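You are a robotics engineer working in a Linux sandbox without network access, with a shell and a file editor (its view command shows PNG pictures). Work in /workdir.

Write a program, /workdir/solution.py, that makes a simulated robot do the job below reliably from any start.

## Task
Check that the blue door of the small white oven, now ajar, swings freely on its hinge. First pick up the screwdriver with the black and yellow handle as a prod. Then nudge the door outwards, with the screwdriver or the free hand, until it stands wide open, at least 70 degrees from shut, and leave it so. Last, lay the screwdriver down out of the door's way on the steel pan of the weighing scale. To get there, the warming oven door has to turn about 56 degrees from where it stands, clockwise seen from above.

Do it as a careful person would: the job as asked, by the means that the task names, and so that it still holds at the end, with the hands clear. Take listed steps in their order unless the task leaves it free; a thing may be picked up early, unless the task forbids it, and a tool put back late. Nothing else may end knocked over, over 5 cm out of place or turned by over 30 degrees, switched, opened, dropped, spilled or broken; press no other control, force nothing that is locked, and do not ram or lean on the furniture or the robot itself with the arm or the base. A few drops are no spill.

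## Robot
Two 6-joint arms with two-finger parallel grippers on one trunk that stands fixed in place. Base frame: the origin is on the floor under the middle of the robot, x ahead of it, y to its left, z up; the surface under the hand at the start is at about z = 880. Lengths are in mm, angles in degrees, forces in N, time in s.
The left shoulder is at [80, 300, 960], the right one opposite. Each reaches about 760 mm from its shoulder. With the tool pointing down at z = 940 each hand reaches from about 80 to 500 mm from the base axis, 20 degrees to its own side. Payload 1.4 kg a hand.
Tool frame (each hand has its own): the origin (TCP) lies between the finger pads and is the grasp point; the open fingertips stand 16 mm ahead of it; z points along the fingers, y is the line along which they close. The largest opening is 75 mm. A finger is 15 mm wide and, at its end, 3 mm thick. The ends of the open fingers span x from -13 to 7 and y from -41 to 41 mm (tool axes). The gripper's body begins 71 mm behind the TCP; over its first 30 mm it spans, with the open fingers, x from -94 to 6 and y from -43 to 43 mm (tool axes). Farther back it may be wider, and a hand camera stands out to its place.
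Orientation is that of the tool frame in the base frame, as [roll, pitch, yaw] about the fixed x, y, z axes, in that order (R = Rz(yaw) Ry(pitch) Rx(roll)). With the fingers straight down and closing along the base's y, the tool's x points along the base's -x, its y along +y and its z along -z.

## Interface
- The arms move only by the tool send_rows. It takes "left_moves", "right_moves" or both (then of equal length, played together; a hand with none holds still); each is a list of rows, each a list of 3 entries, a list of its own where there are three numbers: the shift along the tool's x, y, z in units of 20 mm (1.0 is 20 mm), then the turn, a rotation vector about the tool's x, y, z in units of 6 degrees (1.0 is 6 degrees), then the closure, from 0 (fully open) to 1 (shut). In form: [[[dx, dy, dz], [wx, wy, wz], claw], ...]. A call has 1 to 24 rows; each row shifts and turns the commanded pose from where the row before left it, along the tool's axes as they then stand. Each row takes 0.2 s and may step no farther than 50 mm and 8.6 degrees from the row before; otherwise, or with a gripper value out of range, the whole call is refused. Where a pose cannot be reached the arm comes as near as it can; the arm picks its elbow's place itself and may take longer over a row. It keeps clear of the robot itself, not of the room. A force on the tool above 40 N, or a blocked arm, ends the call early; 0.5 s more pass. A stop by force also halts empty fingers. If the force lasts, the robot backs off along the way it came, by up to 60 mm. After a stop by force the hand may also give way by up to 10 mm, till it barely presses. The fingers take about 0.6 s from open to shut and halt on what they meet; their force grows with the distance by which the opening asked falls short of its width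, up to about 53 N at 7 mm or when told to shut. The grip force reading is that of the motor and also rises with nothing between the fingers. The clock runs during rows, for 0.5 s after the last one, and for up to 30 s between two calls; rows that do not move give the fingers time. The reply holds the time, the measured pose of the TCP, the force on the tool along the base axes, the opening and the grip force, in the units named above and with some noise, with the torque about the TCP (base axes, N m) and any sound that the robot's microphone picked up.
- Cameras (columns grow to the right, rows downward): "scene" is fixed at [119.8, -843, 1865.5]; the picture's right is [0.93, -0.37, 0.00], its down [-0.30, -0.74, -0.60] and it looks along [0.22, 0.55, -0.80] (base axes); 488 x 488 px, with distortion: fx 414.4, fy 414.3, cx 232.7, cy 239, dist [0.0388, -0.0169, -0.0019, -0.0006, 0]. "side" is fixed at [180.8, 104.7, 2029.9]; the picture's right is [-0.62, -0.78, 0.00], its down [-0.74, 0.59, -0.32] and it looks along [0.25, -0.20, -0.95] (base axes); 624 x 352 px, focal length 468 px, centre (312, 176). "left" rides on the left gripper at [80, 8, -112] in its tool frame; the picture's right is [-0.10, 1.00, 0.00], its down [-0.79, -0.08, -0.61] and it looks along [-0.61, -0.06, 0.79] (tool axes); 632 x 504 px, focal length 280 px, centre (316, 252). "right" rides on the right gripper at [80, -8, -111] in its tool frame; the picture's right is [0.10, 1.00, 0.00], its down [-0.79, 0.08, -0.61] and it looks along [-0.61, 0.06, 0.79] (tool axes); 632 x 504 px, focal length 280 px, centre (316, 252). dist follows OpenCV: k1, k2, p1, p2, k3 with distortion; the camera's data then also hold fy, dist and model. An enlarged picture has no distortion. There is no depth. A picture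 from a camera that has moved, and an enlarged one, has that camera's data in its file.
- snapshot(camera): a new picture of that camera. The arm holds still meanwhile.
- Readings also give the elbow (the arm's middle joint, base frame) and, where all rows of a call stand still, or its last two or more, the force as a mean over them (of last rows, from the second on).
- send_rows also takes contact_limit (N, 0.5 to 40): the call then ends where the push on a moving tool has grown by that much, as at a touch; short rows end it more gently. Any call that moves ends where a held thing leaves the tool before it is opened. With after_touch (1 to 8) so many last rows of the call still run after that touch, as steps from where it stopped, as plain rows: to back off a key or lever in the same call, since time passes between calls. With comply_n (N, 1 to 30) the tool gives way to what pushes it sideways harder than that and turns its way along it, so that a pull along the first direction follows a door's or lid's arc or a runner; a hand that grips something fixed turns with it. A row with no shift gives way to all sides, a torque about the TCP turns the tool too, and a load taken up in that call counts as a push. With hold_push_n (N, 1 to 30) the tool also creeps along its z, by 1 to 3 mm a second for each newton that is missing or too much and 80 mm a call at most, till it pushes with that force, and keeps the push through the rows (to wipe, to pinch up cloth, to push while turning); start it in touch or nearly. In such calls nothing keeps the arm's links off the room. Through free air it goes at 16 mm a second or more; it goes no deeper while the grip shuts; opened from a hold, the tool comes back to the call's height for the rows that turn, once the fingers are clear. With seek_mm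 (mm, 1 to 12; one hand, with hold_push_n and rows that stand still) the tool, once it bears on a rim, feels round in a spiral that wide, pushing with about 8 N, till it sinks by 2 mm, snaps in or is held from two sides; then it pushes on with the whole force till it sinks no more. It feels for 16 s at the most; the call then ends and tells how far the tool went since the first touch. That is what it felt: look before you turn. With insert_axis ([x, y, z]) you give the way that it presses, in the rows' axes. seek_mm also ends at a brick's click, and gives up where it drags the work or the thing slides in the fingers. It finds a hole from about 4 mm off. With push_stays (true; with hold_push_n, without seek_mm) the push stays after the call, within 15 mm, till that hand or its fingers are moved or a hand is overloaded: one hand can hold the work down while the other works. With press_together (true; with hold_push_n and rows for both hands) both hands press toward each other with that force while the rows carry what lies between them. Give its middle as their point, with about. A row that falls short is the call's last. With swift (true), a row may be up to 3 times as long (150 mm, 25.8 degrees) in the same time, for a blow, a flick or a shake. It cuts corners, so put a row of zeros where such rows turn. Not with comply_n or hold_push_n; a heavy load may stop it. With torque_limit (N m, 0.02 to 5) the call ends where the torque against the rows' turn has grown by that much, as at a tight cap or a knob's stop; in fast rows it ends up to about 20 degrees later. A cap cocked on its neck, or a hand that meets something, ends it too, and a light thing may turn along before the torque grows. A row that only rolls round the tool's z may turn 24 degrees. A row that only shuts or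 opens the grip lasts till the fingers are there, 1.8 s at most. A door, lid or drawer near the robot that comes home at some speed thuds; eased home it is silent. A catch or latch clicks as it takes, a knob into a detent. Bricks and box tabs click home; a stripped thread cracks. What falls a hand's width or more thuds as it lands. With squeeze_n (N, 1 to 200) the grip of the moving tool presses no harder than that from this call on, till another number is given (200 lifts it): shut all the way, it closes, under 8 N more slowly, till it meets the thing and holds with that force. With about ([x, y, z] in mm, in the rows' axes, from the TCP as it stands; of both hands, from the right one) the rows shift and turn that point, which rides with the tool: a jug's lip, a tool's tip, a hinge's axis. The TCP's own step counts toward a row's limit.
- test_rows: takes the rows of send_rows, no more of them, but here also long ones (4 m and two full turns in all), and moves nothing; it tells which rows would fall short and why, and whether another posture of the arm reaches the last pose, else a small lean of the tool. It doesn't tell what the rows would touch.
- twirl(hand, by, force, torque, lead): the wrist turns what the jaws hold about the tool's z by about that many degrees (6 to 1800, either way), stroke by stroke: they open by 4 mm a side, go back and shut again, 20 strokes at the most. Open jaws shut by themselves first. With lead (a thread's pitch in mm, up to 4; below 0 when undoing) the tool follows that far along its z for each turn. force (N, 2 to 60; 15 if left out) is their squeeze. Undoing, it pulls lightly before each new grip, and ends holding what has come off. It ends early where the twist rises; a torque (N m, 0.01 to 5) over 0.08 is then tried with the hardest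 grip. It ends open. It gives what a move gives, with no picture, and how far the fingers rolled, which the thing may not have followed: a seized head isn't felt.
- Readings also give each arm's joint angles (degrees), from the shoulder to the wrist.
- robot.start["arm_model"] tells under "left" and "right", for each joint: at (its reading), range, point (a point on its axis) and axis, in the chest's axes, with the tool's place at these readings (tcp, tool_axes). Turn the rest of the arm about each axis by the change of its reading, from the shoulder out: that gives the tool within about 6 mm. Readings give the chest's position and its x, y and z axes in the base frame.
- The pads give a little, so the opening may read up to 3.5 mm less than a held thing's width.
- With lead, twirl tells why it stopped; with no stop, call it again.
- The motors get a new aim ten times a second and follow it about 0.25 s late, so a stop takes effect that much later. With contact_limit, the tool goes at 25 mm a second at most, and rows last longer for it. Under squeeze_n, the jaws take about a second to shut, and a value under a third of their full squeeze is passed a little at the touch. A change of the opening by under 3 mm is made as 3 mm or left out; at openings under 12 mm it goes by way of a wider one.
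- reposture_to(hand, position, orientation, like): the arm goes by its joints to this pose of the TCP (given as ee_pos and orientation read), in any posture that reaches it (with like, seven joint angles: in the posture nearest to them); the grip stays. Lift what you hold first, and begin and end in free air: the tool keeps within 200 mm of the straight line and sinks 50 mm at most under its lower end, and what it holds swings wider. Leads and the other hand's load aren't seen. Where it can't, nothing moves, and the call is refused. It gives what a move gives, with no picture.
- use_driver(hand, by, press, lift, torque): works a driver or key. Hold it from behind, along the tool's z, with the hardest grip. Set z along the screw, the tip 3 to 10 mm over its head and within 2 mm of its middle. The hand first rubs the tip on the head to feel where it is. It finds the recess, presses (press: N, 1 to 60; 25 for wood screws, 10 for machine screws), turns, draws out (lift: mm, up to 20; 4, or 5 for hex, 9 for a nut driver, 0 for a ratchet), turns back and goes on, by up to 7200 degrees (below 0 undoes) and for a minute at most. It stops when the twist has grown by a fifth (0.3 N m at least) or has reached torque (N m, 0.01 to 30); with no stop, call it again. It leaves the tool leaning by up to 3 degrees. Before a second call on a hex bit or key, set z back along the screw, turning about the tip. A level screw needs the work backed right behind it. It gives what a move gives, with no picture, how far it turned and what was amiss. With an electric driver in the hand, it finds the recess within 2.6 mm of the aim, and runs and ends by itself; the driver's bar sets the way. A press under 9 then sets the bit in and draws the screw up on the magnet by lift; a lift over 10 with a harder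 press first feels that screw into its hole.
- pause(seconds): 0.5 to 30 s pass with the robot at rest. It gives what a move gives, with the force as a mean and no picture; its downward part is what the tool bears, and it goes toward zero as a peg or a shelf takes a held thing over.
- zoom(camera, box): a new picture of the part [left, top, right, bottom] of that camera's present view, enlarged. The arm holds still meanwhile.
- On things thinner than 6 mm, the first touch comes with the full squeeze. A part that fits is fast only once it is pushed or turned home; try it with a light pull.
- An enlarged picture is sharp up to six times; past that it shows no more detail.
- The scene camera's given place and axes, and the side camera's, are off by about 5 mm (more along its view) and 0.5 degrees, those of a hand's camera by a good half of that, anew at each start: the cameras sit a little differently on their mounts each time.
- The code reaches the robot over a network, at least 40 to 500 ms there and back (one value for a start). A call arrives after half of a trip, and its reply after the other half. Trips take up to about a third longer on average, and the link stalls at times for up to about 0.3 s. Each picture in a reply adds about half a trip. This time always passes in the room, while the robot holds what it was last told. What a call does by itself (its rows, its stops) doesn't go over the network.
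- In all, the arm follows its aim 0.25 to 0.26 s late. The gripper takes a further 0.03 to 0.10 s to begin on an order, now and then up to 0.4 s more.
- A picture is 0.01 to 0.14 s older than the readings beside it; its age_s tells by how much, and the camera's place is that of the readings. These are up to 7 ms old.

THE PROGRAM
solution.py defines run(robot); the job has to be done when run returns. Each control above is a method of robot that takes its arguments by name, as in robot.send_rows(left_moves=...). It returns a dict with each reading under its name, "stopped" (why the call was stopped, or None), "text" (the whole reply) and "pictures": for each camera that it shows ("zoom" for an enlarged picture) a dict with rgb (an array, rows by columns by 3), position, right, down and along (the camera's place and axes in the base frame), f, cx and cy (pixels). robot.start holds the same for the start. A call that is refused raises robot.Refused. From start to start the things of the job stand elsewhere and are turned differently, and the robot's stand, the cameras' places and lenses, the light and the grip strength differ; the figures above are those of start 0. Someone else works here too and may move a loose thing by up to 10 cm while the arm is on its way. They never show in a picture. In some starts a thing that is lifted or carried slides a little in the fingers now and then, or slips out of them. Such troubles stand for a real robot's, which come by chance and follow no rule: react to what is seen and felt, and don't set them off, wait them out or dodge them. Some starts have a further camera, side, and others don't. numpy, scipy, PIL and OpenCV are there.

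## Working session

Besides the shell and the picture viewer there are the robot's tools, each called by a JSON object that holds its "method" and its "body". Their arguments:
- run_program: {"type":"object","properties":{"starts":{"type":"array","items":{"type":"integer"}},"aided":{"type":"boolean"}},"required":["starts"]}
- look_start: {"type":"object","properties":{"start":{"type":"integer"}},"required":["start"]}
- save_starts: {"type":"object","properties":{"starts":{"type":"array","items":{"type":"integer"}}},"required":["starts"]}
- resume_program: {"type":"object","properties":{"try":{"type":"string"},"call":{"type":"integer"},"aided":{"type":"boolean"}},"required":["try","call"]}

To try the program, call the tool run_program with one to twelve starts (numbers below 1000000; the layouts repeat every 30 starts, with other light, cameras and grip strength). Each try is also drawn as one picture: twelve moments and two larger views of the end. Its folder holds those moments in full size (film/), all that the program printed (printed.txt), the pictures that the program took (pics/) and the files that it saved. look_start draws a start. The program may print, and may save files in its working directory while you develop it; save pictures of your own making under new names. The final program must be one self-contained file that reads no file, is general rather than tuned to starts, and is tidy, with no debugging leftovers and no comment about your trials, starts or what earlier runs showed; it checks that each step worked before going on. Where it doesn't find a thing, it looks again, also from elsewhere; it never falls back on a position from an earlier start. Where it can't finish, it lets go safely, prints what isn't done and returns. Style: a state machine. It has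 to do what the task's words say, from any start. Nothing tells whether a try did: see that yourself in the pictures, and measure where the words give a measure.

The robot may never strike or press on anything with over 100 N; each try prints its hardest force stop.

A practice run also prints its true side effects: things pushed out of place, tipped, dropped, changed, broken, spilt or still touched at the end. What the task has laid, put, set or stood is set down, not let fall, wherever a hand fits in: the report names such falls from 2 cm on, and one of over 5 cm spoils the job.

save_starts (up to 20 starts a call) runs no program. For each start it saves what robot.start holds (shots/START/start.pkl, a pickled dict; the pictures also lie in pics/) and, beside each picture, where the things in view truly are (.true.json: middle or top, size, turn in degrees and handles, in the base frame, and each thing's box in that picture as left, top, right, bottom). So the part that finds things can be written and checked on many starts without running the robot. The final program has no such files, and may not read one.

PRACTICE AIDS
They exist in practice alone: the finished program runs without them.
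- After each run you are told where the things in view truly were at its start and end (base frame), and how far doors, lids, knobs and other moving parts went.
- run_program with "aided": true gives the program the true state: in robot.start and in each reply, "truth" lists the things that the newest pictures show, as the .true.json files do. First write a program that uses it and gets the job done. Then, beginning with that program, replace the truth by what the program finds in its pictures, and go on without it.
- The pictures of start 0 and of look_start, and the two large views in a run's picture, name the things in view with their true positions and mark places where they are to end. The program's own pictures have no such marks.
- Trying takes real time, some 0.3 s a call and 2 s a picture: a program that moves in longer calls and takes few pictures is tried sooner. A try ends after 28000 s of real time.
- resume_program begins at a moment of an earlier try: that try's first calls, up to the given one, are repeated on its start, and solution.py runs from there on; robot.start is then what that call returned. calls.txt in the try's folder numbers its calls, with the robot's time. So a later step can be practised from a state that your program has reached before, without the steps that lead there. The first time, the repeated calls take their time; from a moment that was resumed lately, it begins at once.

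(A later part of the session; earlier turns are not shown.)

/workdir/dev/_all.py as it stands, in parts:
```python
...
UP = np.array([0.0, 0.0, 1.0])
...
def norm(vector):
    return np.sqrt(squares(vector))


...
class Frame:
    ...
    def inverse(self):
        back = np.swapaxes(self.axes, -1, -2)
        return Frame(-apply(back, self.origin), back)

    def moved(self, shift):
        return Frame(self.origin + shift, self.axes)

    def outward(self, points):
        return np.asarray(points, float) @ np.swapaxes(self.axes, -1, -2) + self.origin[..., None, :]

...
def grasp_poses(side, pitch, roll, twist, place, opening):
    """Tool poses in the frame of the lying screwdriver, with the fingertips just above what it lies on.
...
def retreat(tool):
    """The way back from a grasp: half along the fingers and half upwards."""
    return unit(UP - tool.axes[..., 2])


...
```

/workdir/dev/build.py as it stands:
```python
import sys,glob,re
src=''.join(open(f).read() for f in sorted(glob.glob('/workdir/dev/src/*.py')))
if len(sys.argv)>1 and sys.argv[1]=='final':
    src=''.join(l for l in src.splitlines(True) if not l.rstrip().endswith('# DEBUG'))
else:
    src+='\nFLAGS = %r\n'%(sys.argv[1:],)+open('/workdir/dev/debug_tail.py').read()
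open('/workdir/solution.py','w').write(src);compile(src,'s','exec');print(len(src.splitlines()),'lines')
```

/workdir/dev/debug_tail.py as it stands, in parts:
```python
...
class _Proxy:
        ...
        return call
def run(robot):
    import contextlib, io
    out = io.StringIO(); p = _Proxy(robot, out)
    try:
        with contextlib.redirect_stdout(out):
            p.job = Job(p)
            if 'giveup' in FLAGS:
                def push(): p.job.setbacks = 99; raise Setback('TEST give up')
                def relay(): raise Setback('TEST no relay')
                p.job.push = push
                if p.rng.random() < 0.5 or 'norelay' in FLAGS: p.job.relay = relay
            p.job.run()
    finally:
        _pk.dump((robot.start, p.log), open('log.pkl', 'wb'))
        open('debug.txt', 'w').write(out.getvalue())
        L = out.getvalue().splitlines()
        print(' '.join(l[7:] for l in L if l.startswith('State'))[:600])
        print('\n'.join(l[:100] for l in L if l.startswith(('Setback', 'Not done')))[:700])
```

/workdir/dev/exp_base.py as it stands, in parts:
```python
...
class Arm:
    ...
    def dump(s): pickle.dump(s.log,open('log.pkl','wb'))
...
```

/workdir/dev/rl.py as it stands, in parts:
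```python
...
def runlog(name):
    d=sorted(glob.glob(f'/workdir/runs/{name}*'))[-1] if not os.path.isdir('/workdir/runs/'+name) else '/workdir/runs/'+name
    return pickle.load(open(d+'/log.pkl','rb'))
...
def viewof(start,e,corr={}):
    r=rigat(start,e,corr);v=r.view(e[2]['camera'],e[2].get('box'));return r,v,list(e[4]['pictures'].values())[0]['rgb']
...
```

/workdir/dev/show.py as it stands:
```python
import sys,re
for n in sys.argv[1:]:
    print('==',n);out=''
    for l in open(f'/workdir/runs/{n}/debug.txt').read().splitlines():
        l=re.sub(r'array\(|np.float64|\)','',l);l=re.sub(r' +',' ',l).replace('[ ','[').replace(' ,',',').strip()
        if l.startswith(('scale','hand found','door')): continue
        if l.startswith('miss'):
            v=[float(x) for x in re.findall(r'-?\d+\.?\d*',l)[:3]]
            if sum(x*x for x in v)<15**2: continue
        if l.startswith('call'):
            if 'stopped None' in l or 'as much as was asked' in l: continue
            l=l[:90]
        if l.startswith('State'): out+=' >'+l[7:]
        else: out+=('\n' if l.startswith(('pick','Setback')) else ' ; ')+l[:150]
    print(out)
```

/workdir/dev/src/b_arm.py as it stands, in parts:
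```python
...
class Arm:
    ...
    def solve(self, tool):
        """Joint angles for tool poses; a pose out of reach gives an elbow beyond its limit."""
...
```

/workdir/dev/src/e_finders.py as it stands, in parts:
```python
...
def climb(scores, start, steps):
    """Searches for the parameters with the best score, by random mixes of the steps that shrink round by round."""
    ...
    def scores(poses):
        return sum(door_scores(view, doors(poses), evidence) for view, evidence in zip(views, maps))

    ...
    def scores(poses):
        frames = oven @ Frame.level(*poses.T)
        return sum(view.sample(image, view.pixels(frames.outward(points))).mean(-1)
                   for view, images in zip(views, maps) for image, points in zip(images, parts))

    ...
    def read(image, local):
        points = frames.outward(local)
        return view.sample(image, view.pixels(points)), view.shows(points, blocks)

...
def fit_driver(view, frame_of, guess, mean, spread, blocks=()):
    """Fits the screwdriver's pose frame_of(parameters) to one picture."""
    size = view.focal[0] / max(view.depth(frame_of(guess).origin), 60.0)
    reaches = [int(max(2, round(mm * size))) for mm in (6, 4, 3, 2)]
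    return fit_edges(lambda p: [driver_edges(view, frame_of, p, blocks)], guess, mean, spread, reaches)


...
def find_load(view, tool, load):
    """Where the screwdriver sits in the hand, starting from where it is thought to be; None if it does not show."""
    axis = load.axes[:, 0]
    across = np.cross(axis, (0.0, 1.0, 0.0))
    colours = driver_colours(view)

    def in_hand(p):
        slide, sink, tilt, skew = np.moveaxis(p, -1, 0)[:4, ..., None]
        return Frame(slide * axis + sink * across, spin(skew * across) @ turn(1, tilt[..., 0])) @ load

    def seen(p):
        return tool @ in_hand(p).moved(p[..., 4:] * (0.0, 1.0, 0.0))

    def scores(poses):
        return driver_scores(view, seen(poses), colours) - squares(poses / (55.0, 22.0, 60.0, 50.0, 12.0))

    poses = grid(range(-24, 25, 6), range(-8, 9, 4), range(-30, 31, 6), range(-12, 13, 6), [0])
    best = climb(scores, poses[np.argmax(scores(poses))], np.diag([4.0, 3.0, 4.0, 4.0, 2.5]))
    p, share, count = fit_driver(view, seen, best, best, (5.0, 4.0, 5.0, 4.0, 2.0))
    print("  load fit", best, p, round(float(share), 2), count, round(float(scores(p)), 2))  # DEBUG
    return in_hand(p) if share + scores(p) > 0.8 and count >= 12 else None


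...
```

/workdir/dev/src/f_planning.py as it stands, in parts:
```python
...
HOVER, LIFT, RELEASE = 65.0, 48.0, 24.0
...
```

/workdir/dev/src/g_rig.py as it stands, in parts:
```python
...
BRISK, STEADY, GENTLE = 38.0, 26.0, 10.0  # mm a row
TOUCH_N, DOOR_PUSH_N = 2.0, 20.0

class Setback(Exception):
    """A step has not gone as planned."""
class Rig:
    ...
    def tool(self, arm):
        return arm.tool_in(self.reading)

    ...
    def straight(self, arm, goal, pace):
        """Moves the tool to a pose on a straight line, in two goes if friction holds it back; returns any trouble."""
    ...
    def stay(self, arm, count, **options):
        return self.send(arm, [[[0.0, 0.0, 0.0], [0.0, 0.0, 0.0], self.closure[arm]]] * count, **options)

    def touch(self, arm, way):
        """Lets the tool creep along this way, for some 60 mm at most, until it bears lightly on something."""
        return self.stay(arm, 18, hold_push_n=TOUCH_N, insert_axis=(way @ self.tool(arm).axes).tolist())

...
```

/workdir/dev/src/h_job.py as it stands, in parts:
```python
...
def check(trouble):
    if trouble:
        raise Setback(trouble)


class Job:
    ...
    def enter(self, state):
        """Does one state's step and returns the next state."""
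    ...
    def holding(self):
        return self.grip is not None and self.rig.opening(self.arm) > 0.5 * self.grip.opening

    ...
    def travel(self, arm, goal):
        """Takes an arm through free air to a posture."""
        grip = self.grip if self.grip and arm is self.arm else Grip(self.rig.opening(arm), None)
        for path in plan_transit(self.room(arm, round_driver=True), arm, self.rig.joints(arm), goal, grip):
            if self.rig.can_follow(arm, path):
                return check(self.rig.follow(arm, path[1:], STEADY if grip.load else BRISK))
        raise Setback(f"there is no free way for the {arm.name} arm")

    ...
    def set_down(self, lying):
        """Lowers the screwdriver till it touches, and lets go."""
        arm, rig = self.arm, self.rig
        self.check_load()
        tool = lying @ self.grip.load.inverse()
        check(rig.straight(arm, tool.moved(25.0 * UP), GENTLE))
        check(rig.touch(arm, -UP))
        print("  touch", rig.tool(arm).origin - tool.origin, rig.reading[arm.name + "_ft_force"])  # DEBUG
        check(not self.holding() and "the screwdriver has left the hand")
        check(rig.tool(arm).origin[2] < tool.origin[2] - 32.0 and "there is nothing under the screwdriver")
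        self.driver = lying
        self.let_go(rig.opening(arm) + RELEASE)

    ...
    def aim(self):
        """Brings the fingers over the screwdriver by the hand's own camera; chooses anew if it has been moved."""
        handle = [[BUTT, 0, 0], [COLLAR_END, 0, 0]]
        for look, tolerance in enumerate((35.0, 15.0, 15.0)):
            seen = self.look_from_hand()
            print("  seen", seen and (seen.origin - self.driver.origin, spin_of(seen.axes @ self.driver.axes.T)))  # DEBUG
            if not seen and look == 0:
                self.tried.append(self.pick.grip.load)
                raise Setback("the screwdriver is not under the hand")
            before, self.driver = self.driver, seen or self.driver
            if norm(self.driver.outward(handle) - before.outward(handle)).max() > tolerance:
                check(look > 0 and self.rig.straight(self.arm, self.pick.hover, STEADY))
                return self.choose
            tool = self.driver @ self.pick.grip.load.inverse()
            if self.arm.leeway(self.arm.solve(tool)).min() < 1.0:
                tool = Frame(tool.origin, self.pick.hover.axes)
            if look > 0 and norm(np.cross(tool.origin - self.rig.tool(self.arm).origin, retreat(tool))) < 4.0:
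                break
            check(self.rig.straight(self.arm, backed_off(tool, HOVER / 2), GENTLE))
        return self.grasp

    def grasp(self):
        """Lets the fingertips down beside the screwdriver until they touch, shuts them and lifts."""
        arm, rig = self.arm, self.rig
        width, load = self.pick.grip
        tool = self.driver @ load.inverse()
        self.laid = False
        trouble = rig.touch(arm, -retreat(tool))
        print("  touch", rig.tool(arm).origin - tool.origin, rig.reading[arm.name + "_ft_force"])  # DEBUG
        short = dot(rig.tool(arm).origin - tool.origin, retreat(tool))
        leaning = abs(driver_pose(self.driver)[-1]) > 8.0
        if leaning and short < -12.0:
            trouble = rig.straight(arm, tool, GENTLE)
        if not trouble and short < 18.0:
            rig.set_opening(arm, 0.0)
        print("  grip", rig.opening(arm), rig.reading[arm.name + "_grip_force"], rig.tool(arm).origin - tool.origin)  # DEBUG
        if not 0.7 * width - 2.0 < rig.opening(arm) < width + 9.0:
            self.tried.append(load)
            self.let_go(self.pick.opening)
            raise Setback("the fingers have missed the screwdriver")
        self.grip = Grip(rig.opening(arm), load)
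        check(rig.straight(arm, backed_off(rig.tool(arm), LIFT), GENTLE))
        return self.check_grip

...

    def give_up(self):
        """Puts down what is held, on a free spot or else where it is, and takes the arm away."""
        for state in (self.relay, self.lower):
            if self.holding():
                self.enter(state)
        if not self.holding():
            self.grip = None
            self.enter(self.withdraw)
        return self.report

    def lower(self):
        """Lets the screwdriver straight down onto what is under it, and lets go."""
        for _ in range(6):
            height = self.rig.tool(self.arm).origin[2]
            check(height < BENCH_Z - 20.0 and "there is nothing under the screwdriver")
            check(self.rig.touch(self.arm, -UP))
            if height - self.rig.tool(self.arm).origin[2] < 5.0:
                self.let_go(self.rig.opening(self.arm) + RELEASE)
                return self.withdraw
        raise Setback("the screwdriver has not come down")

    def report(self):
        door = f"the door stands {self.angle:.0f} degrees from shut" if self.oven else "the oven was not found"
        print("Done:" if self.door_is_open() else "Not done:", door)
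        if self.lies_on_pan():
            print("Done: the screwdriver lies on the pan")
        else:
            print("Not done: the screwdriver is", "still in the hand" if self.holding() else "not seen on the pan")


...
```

View /workdir/view/a.png

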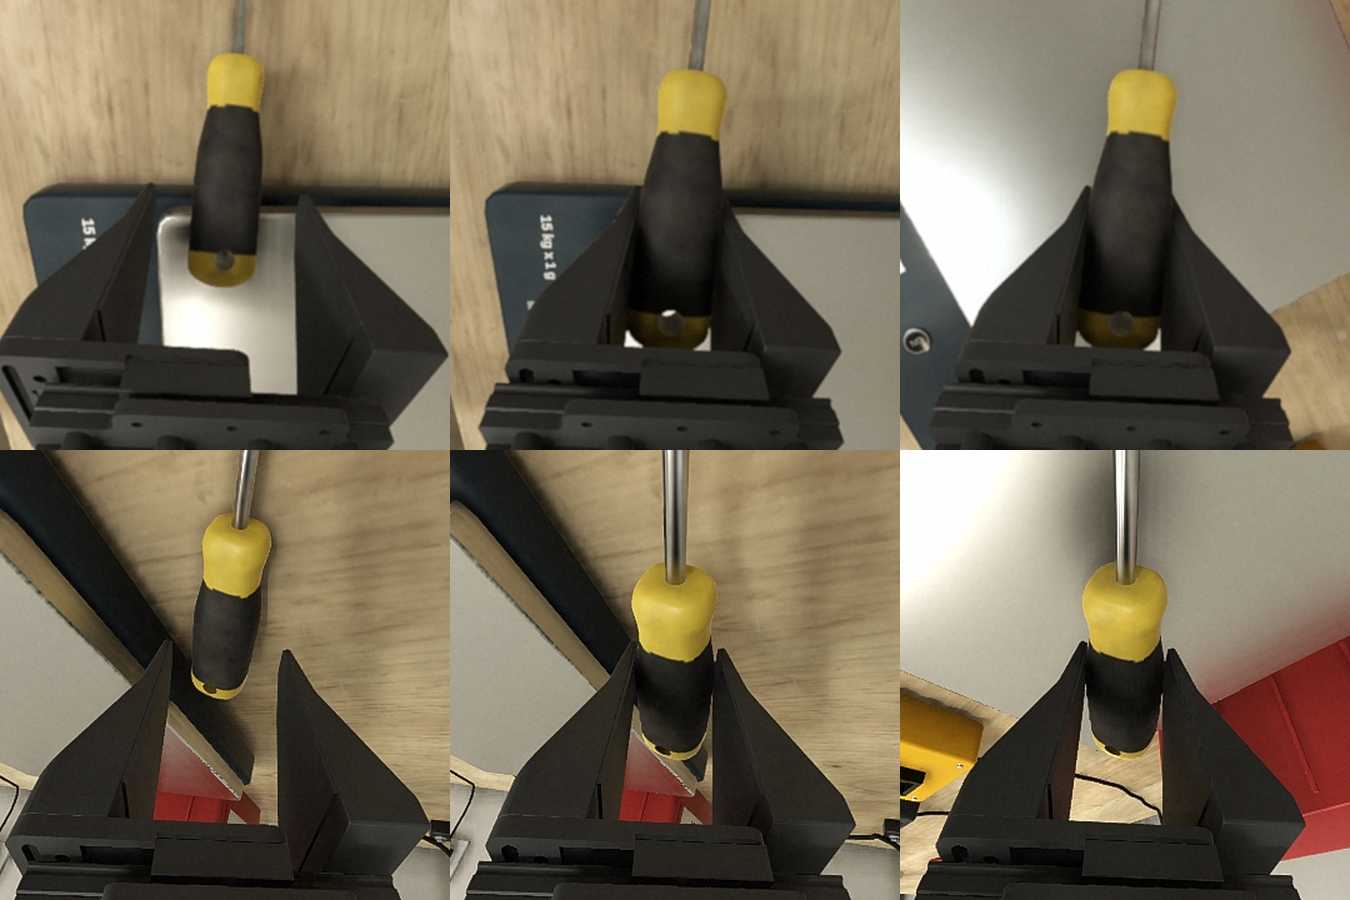

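```bash
cd /workdir; python3 - <<'E'
def sub(f,a,b):
    p='dev/'+f;s=open(p).read();assert s.count(a)==1,(f,a,s.count(a));open(p,'w').write(s.replace(a,b))
sub('src/e_finders.py','''    best = climb(scores, poses[np.argmax(scores(poses))], np.diag([4.0, 3.0, 4.0, 4.0, 2.5]))
    p, share, count = fit_driver(view, seen, best, best, (5.0, 4.0, 5.0, 4.0, 2.0))
    print("  load fit", best, p, round(float(share), 2), count, round(float(scores(p)), 2))  # DEBUG
''','''    shifted = climb(scores, poses[np.argmax(scores(poses))], np.diag([4.0, 3.0, 4.0, 4.0, 2.5]))
    fits = [fit_driver(view, seen, guess, guess, (5.0, 4.0, 5.0, 4.0, 2.0)) for guess in (np.zeros(5), shifted)]
    p, share, count = max(fits, key=lambda fit: fit[1] + scores(fit[0]))
    print("  load fit", *[f"{f[0]} {f[1]:.2f} {f[2]} {scores(f[0]):.2f} /" for f in fits])  # DEBUG
''')
sub('src/g_rig.py','TOUCH_N, DOOR_PUSH_N = 2.0, 20.0','TOUCH_N, SETTLE_N, DOOR_PUSH_N = 2.0, 6.0, 20.0')
sub('src/g_rig.py','''    def touch(self, arm, way):
        """Lets the tool creep along this way, for some 60 mm at most, until it bears lightly on something."""
        return self.stay(arm, 18, hold_push_n=TOUCH_N,''','''    def touch(self, arm, way, force):
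        """Lets the tool creep along this way, for some 60 mm at most, until it bears on something."""
        return self.stay(arm, 18, hold_push_n=force,''')
sub('src/h_job.py','check(rig.touch(arm, -UP))','check(rig.touch(arm, -UP, SETTLE_N))')
sub('src/h_job.py','check(self.rig.touch(self.arm, -UP))','check(self.rig.touch(self.arm, -UP, SETTLE_N))')
sub('src/h_job.py','rig.touch(arm, -retreat(tool))','rig.touch(arm, -retreat(tool), TOUCH_N)')
sub('src/h_job.py','Lowers the screwdriver till it touches, and lets go.','Lowers the screwdriver till it has settled on what is under it, and lets go.')
sub('debug_tail.py','''def run(robot):
''','''_LOADS = []; _find_load = find_load
def find_load(view, tool, load):
    r = _find_load(view, tool, load)
    _LOADS.append((len(_P[0].log) - 1, (load.origin, load.axes), r and (r.origin, r.axes)))
    return r
_P = []
def run(robot):
''')
sub('debug_tail.py','p = _Proxy(robot, out)\n','p = _Proxy(robot, out); _P[:] = [p]; _LOADS.clear()\n')
sub('debug_tail.py',"        open('debug.txt'","        _pk.dump(_LOADS, open('loads.pkl', 'wb'))\n        open('debug.txt'")
E
python3 dev/build.py giveup; cat > dev/t_load1.py <<'E'
from rl import *
import _all
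start,log=runlog('022_start129')
es=[e for e in log if e[2]['camera']=='right'][-2:]
g,_=grasp_poses(*np.array([[0,-30,0,0,-5.],[0,30,0,0,-5.],[180,-30,0,0,-5.],[180,30,0,0,-5.]]).T,61.4)
load=[g[i].inverse() for i in range(4) if g[i].inverse().axes[0,0]>0.5 and g[i].inverse().axes[0,2]>0.2][0]
for k in range(3):
  l=load
  for e in es:
    r,v,rgb=viewof(start,e);l=find_load(v,r.tool(r.arms[0]),l) or l
E
cd dev; python3 t_load1.py
```

```text
1759 lines
  load fit [-1.5 -5.6 -1.5  1.1  0.5] 0.87 71 0.54 / [-1.6 -5.4 -1.1  1.2  0.5] 0.85 71 0.55 /
  load fit [-0.2 -0.4 -0.1  0.4  0.2] 0.74 70 0.48 / [-0.5 -2.1 -1.7  0.6  0. ] 0.77 66 0.44 /
  load fit [-1.5 -5.6 -1.5  1.1  0.5] 0.87 71 0.54 / [-1.5 -5.6 -1.4  1.3  0.4] 0.83 71 0.54 /
  load fit [-0.2 -0.4 -0.1  0.4  0.2] 0.74 70 0.48 / [-11.4   0.3  -6.9   1.5  -0.5] 0.22 64 0.37 /
  load fit [-1.5 -5.6 -1.5  1.1  0.5] 0.87 71 0.54 / [-1.4 -5.4 -1.7  1.2  0.5] 0.87 71 0.55 /
  load fit [-0.3 -0.6  0.   0.3  0.2] 0.74 70 0.48 / [-1.  -3.7 -1.8  0.8 -0.3] 0.73 66 0.42 /
```

{"method": "run_program", "body": {"starts": [143,144]}}

```text
start 143: the program ran to its end; ended at 79 s after 44 calls; force stops 0; side effects: none; picture: runs/023_start143/film.png
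truly, at the start (base frame, mm): flat screwdriver middle [480.0, -306.0, 895.0], turned -35.0 degrees; warming oven door middle [718.0, -176.0, 1037.0], turned to 30.0 degrees (shut 0.0, open 100.0); parts scale pan top [362.0, -677.0, 930.0], turned 135.0 degrees; scale power key middle [192.0, -593.0, 914.0], slid to -0.0 (shut 0.0, open 2.0); scale tare key middle [157.0, -628.0, 914.0], slid to -0.0 (shut 0.0, open 2.0); parts scale middle [337.0, -653.0, 905.0], turned 135.0 degrees; skirted relay middle [35.0, -714.0, 903.0], turned 135.0 degrees; skirted relay middle [-14.0, -764.0, 903.0], turned 135.0 degrees; relay tester middle [95.0, -873.0, 911.0], turned 135.0 degrees; middle checking bench drawer middle [83.0, -861.0, 757.0], slid to 0.0 (shut 0.0, open 465.0); warming oven dial middle [587.0, -396.0, 985.0], turned to 0.0 degrees (shut 0.0, open 135.0)
truly, at the end (base frame, mm): flat screwdriver middle [449.0, -375.0, 895.0], turned 95.0 degrees; warming oven door middle [718.0, -176.0, 1037.0], turned to 30.0 degrees (shut 0.0, open 100.0); parts scale pan top [362.0, -677.0, 930.0], turned 135.0 degrees
truly, parts that move: warming oven door turns from 0 (shut) to 100 (open) degrees: 30 at the start, 30 to 30 on the way, 30 at the end; scale power key slides from 0 (shut) to 2 (open) mm: -0 at the start, -0 to -0 on the way, -0 at the end; scale tare key slides from 0 (shut) to 2 (open) mm: -0 at the start, -0 to -0 on the way, -0 at the end; middle checking bench drawer slides from 0 (shut) to 465 (open) mm: 0 at the start, 0 to 0 on the way, 0 at the end; warming oven dial turns from 0 (shut) to 135 (open) degrees: 0 at the start, 0 to 0 on the way, 0 at the end; left checking bench drawer slides from 0 (shut) to 465 (open) mm: 0 at the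 start, 0 to 0 on the way, 0 at the end
survey assess choose reach aim grasp recover withdraw survey assess choose reach aim grasp check_grip line_up push give_up relay withdraw report
Setback: the fingers have missed the screwdriver
Setback: TEST give up
Not done: the door stands 30 degrees from shut
Not done: the screwdriver is not seen on the pan

start 144: the program ran to its end; ended at 109 s after 57 calls; force stops 0; side effects: none; picture: runs/023_start144/film.png
truly, at the start (base frame, mm): flat screwdriver middle [405.0, -453.0, 895.0], turned 166.0 degrees; warming oven door middle [683.0, -212.0, 1037.0], turned to 30.0 degrees (shut 0.0, open 100.0); parts scale pan top [264.0, -689.0, 930.0], turned 135.0 degrees; scale power key middle [95.0, -604.0, 914.0], slid to -0.0 (shut 0.0, open 2.0); scale tare key middle [59.0, -639.0, 914.0], slid to -0.0 (shut 0.0, open 2.0); parts scale middle [240.0, -664.0, 905.0], turned 135.0 degrees; skirted relay middle [0.0, -750.0, 903.0], turned 135.0 degrees; skirted relay middle [-49.0, -799.0, 903.0], turned 135.0 degrees; relay tester middle [60.0, -909.0, 911.0], turned 135.0 degrees; warming oven dial middle [552.0, -432.0, 985.0], turned to 0.0 degrees (shut 0.0, open 135.0); skirted relay middle [-99.0, -849.0, 903.0], turned 135.0 degrees; middle checking bench drawer middle [48.0, -896.0, 757.0], slid to 0.0 (shut 0.0, open 465.0); left checking bench drawer middle [523.0, -421.0, 757.0], slid to 0.0 (shut 0.0, open 465.0)
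truly, at the end (base frame, mm): flat screwdriver middle [393.0, -373.0, 895.0], turned 61.0 degrees; warming oven door middle [683.0, -212.0, 1037.0], turned to 30.0 degrees (shut 0.0, open 100.0); parts scale pan top [264.0, -689.0, 930.0], turned 135.0 degrees
truly, parts that move: warming oven door turns from 0 (shut) to 100 (open) degrees: 30 at the start, 30 to 30 on the way, 30 at the end; scale power key slides from 0 (shut) to 2 (open) mm: -0 at the start, -0 to -0 on the way, -0 at the end; scale tare key slides from 0 (shut) to 2 (open) mm: -0 at the start, -0 to -0 on the way, -0 at the end; warming oven dial turns from 0 (shut) to 135 (open) degrees: 0 at the start, 0 to 0 on the way, 0 at the end; middle checking bench drawer slides from 0 (shut) to 465 (open) mm: 0 at the start, 0 to 0 on the way, 0 at the end; left checking bench drawer slides from 0 (shut) to 465 (open) mm: 0 at the start, 0 to 0 on the way, 0 at the end
survey assess choose reach aim choose reach aim grasp check_grip relay withdraw survey assess choose reach aim grasp check_grip line_up push give_up relay withdraw report
Setback: TEST give up
Not done: the door stands 30 degrees from shut
Not done: the screwdriver is not seen on the pan
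```

```bash
cd /workdir; python3 dev/show.py 023_start143 023_start144 | cut -c1-900; python3 dev/build.py giveup norelay
```

```text
== 023_start143
 >survey ; found [([432.4, -272.9, 895.6], (1.6, ([434.3, -273.5, 895.6], (1.6] >assess >choose
pick 1.5 right 61.8 [-14. -1. 8.5] [-1. -0. 0.2] [-0.2 0.1 -1. ] False >reach >aim ; seen ([2.4, -2.2, -4.7], [-0.2, -0.2, -0.1] ; seen None >grasp ; touch [3.6 1.1 4.6] [2.0, -1.3, 2.2] ; grip 0.0 39.4 [3.1 1.3 4.1]
Setback: the fingers have missed the screwdriver >recover >withdraw >survey ; found [([402.1, -318.5, 895.5], (1.6, ([403.5, -318., 895.5], (1.6] >assess >choose
pick 3.2 right 61.41428571428571 [-5. -1. 8.5] [-1. -0. 0.2] [-0.2 0.1 -1. ] False >reach >aim ; seen ([2.1, -1.6, -7.3], [-0.2, -0.2, -0.5] ; seen ([1.4, 0.5, -0.4], [0.8, 1., 0.2] >grasp ; touch [-0.4 -1.7 5.5] [0.8, -0.9, 4.9] ; grip 33.8 51.2 [-1.7 -2.7 3.3] >check_grip ; load fit [0.8 -1.4 3.3 5.7 -1.5] 0.81 91 0.84 / [0.8 -1.3 3.6 5.8 -1.6] 0.85 91 0.84 / >line_up ; prod 3.4 [8.2 25.7 127.6 -76.4 136.4 -108. ] [37.2 61.9 80. -69. 158. -107.4] [21.1 285. 1013.3 86. 267.9 947.7] ; load fit [-0.5 -0.3 -0.4 -1.4 0.1] 0.74 91 0.83 / [-0.5 -0.3 -0.3 -1.4 0.1] 0.74 91 0.83 / >push
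Setback: TEST give up >give_up >relay ; load fit [0.5 -0.1 -0.2 1. 0.8] 0.86 91 0.88 / [0.5 -0. -0.1 1. 0.8] 0.86 91 0.88 / ; touch [3.5 -1.3 -6.3] [2.2, 0.2, 5.9] ; miss [-6.7 -0.6 -17.3] [-2.5 -0.2 -0.2] F [-0.2, -0.1, -2.5] w 57.8 t 74.5 >withdraw >report ; Not done: the door stands 30 degrees from shut ; Not done: the screwdriver is not seen on the pan
== 023_start144
 >survey ; found [([460.1, -466.5, 895.6], (1.3, ([461., -465.9, 895.5], (1.4] >assess >choose ; costs 15.285122063840298 4.061632979185651
pick 1.9 right 58.879999999999995 [14. 0. 3.9] [0.9 0. -0.5] [-0.5 0. -0.9] True >reach >aim ; seen ([16.2, 49.6, -2. ], [-0.2, -0.5, -1.5] >choose ; costs 15.531162239236656 3.9836144233280333
pick 1.8 right 58.879999999999995 [14. 0. 3.9] [0.9 0. -0.5] [-0.5 0. -0.9] True >reach >aim ; seen ([1.9, -1.4, -2.7], [-0.7, -2.3, -0.8] ; seen ([0.5, 1.3, -0.7], [0.2, 0.6, 0.2] >grasp ; touch [1.3 -1.9 -2.6] [-0.3, -0.2, 5.2] ; grip 32.1 56.1 [1.9 -3.1 -2.8] ; miss [-4.9 0.8 -19.6] [0.1 2.1 -0. ] F [-0.1, -0.6, -3.2] w 32.1 t 28.7 >check_grip ; load fit [1.6 -3.4 1.9 0.9 2. ] 0.67 73 0.71 / [1.7 -3.3 2.2 0.8 2.1] 0.58 74 0.72 / >relay ; load fit [0.5 -0. -0.6 0.6 0.7] 0.66 67 0.73 / [0.9 -0.3 -0.6 0.3 0.9] 0.63 67 0.74 / ; touch [1. 0.9 -3.6] [0.3, -1.2, 6.0] ; miss [-0.3 2. -16.5] [-0.4 0.7 -0.1] F [-0.6, 1.3, -2.5] w 56.0 t 46.0 >withdraw >survey ; found [([452.8, -338.9, 895.6], (1.4, ([451.9, -337.4, 895.5], (1.4] >assess >choose
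pick 0.2 right 61.41428571428571 [-5. -0. 3.9] [0.9 0. -0.3] [-0.3 0. -0.9] False >reach >aim ; seen ([-1.6, -2.6, -0.8], [0., -0.1, 0.6] ; seen ([1.1, 1., -0.4], [0.3, -0.5, 0.1] >grasp ; touch [0.3 -1.9 -4.1] [-0.8, -1.8, 5.2] ; grip 32.9 55.8 [0.1 -1.2 -4.4] ; miss [-2.4 3.3 -18.9] [-1.1 1.6 0.4] F [0.4, 1.6, -3.2] w 32.9 t 68.7 >check_grip ; load fit [-2.3 -5.3 -0.6 0.5 0.7] 0.59 79 0.75 / [-2.3 -5.3 -0.8 0.4 0.8] 0.65 79 0.76 / >line_up ; prod 2.3 [-0.4 19.6 146.5 -67.1 148. 97. ] [31.7 38. 115.6 -61.5 157.7 87.3] [21.3 290.4 963.6 85.9 290. 956.3] ; load fit [0.6 1. -7.4 -0.2 1.8] 0.59 79 0.67 / [0.5 1.1 -7.6 -0.1 1.7] 0.62 79 0.68 / >push
Setback: TEST give up >give_up >relay ; load fit [-0.6 -2.3 -0.1 0.8 2.1] 0.67 79 0.78 / [-0.7 -2.3 -0.3 0.9 2.1] 0.67 79 0.79 / ; touch [0.2 -0.3 2. ] [2.8, -0.8, 7.0] ; miss [-10.4 3.2 -18.1] [3.9 -0.4 -1.3] F [-0.3, -0.8, -2.7] w 55.5 t 100.7 >withdraw >report ; Not done: the door stands 30 degrees from shut ; Not done: the screwdriver is not seen on the pan
1759 lines
```

{"method": "run_program", "body": {"starts": [122]}}

```text
start 122: the program ran to its end; ended at 50 s after 27 calls; force stops 0; side effects: flat screwdriver was dropped, not set down; flat screwdriver was let fall 5 cm into its place; picture: runs/024_start122/film.png
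truly, at the start (base frame, mm): flat screwdriver middle [541.0, -312.0, 895.0], turned -27.0 degrees; warming oven door middle [753.0, -141.0, 1037.0], turned to 30.0 degrees (shut 0.0, open 100.0); parts scale pan top [325.0, -608.0, 930.0], turned 135.0 degrees; scale power key middle [156.0, -523.0, 914.0], slid to -0.0 (shut 0.0, open 2.0); scale tare key middle [120.0, -559.0, 914.0], slid to -0.0 (shut 0.0, open 2.0); parts scale middle [301.0, -583.0, 905.0], turned 135.0 degrees; skirted relay middle [71.0, -679.0, 903.0], turned 135.0 degrees; skirted relay middle [21.0, -728.0, 903.0], turned 135.0 degrees; relay tester middle [131.0, -838.0, 911.0], turned 135.0 degrees; middle checking bench drawer middle [119.0, -826.0, 757.0], slid to 0.0 (shut 0.0, open 465.0); red reject bin middle [506.0, -817.0, 942.0], turned 135.0 degrees; warming oven dial middle [622.0, -361.0, 985.0], turned to 0.0 degrees (shut 0.0, open 135.0)
truly, at the end (base frame, mm): flat screwdriver middle [559.0, -205.0, 895.0], turned 85.0 degrees; warming oven door middle [753.0, -141.0, 1037.0], turned to 30.0 degrees (shut 0.0, open 100.0); parts scale pan top [325.0, -608.0, 930.0], turned 135.0 degrees
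truly, parts that move: warming oven door turns from 0 (shut) to 100 (open) degrees: 30 at the start, 30 to 30 on the way, 30 at the end; scale power key slides from 0 (shut) to 2 (open) mm: -0 at the start, -0 to -0 on the way, -0 at the end; scale tare key slides from 0 (shut) to 2 (open) mm: -0 at the start, -0 to -0 on the way, -0 at the end; middle checking bench drawer slides from 0 (shut) to 465 (open) mm: 0 at the start, 0 to 0 on the way, 0 at the end; warming oven dial turns from 0 (shut) to 135 (open) degrees: 0 at the start, 0 to 0 on the way, 0 at the end; left checking bench drawer slides from 0 (shut) to 465 (open) mm: 0 at the start, 0 to 0 on the way, 0 at the end
survey assess choose reach aim grasp check_grip line_up push give_up relay lower withdraw report
Setback: TEST give up
Setback: TEST no relay
Not done: the door stands 30 degrees from shut
Not done: the screwdriver is not seen on the pan
```

```bash
cd /workdir; python3 - <<'E'
import glob,re
n=0
for d in sorted(glob.glob('runs/0*_start*')):
    if int(d[5:8])<11: continue
    try: L=[l for l in open(d+'/debug.txt').read().splitlines() if l.startswith(('State','  seen','Setback','  grip','  pick'))]
    except: continue
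    for i,l in enumerate(L):
        if l.startswith('  pick'): pk=l[:50]
        if l.startswith('State: aim'): n+=1
        if l=='  seen None': print(d[5:],pk,'|',L[i-1][:14],'|',[x[:28] for x in L[i+1:i+4]])
print(n)
E
```

```text
011_start16   pick 6.5 right 36.0 [70.  -0.9  6.9] [-1.  -0.   |   seen (array( | ['State: grasp', '  grip 0.0 39.8 [ 2.5  1.1 -', 'Setback: the fingers have mi']
019_start101   pick 0.3 right 61.41428571428571 [-5.  -0.   3.9 | State: aim | ['Setback: the screwdriver is ', 'State: recover', 'State: withdraw']
021_start122   pick 0.3 right 61.41428571428571 [-5.  -0.   3.9 | State: aim | ['Setback: the screwdriver is ', 'State: recover', 'State: withdraw']
023_start143   pick 1.5 right 61.8 [-14.   -1.    8.5] [-1.  -0 |   seen (array( | ['State: grasp', '  grip 0.0 39.4 [3.1 1.3 4.1', 'Setback: the fingers have mi']
122
```

```bash
cd /workdir; python3 - <<'E'
def sub(f,a,b):
    p='dev/'+f;s=open(p).read();assert s.count(a)==1,(f,a,s.count(a));open(p,'w').write(s.replace(a,b))
sub('src/h_job.py','''            if not seen and look == 0:
                self.tried.append(self.pick.grip.load)
                raise Setback("the screwdriver is not under the hand")
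            before, self.driver = self.driver, seen or self.driver
            if norm(self.driver.outward(handle) - before.outward(handle)).max() > tolerance:
                check(look > 0 and self.rig.straight(self.arm, self.pick.hover, STEADY))
                return self.choose
''','''            moved = not seen or norm(seen.outward(handle) - self.driver.outward(handle)).max() > tolerance
            if moved and look > 0:
                check(self.rig.straight(self.arm, self.pick.hover, STEADY))
            if not seen:
                self.tried.append(self.pick.grip.load)
                raise Setback("the screwdriver is not under the hand")
            self.driver = seen
            if moved:
                return self.choose
''')
s=open('dev/src/h_job.py').read()
a=s.index('    def give_up(');b=s.index('    def report(')
s=s[:a]+'''    def give_up(self):
        """Puts down what is held and takes the arm away."""
        for state in (self.relay, self.put_back):
            if self.holding():
                self.enter(state)
        if not self.holding():
            self.grip = None
            self.enter(self.withdraw)
        return self.report

    def put_back(self):
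        """Lays the screwdriver down where it was taken from."""
        tool = self.driver @ self.grip.load.inverse()
        self.travel(self.arm, self.arm.solve(tool.moved(LIFT * UP)))
        self.set_down(self.driver)
        return self.withdraw

'''+s[b:]
open('dev/src/h_job.py','w').write(s)
E
python3 dev/build.py giveup norelay
```

```text
1757 lines
```

{"method": "run_program", "body": {"starts": [122]}}

```text
start 122: the program ran to its end; ended at 59 s after 31 calls; force stops 0; side effects: none; picture: runs/025_start122/film.png
truly, at the start (base frame, mm): flat screwdriver middle [541.0, -312.0, 895.0], turned -27.0 degrees; warming oven door middle [753.0, -141.0, 1037.0], turned to 30.0 degrees (shut 0.0, open 100.0); parts scale pan top [325.0, -608.0, 930.0], turned 135.0 degrees; scale power key middle [156.0, -523.0, 914.0], slid to -0.0 (shut 0.0, open 2.0); scale tare key middle [120.0, -559.0, 914.0], slid to -0.0 (shut 0.0, open 2.0); parts scale middle [301.0, -583.0, 905.0], turned 135.0 degrees; skirted relay middle [71.0, -679.0, 903.0], turned 135.0 degrees; skirted relay middle [21.0, -728.0, 903.0], turned 135.0 degrees; relay tester middle [131.0, -838.0, 911.0], turned 135.0 degrees; middle checking bench drawer middle [119.0, -826.0, 757.0], slid to 0.0 (shut 0.0, open 465.0); red reject bin middle [506.0, -817.0, 942.0], turned 135.0 degrees; warming oven dial middle [622.0, -361.0, 985.0], turned to 0.0 degrees (shut 0.0, open 135.0)
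truly, at the end (base frame, mm): flat screwdriver middle [542.0, -311.0, 895.0], turned -28.0 degrees; warming oven door middle [753.0, -141.0, 1037.0], turned to 30.0 degrees (shut 0.0, open 100.0); parts scale pan top [325.0, -608.0, 930.0], turned 135.0 degrees
truly, parts that move: warming oven door turns from 0 (shut) to 100 (open) degrees: 30 at the start, 30 to 30 on the way, 30 at the end; scale power key slides from 0 (shut) to 2 (open) mm: -0 at the start, -0 to -0 on the way, -0 at the end; scale tare key slides from 0 (shut) to 2 (open) mm: -0 at the start, -0 to -0 on the way, -0 at the end; middle checking bench drawer slides from 0 (shut) to 465 (open) mm: 0 at the start, 0 to 0 on the way, 0 at the end; warming oven dial turns from 0 (shut) to 135 (open) degrees: 0 at the start, 0 to 0 on the way, 0 at the end; left checking bench drawer slides from 0 (shut) to 465 (open) mm: 0 at the start, 0 to 0 on the way, 0 at the end
survey assess choose reach aim grasp check_grip line_up push give_up relay put_back withdraw report
Setback: TEST give up
Setback: TEST no relay
Not done: the door stands 30 degrees from shut
Not done: the screwdriver is not seen on the pan
```

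```bash
cd /workdir; python3 dev/build.py
```

```text
1757 lines
```

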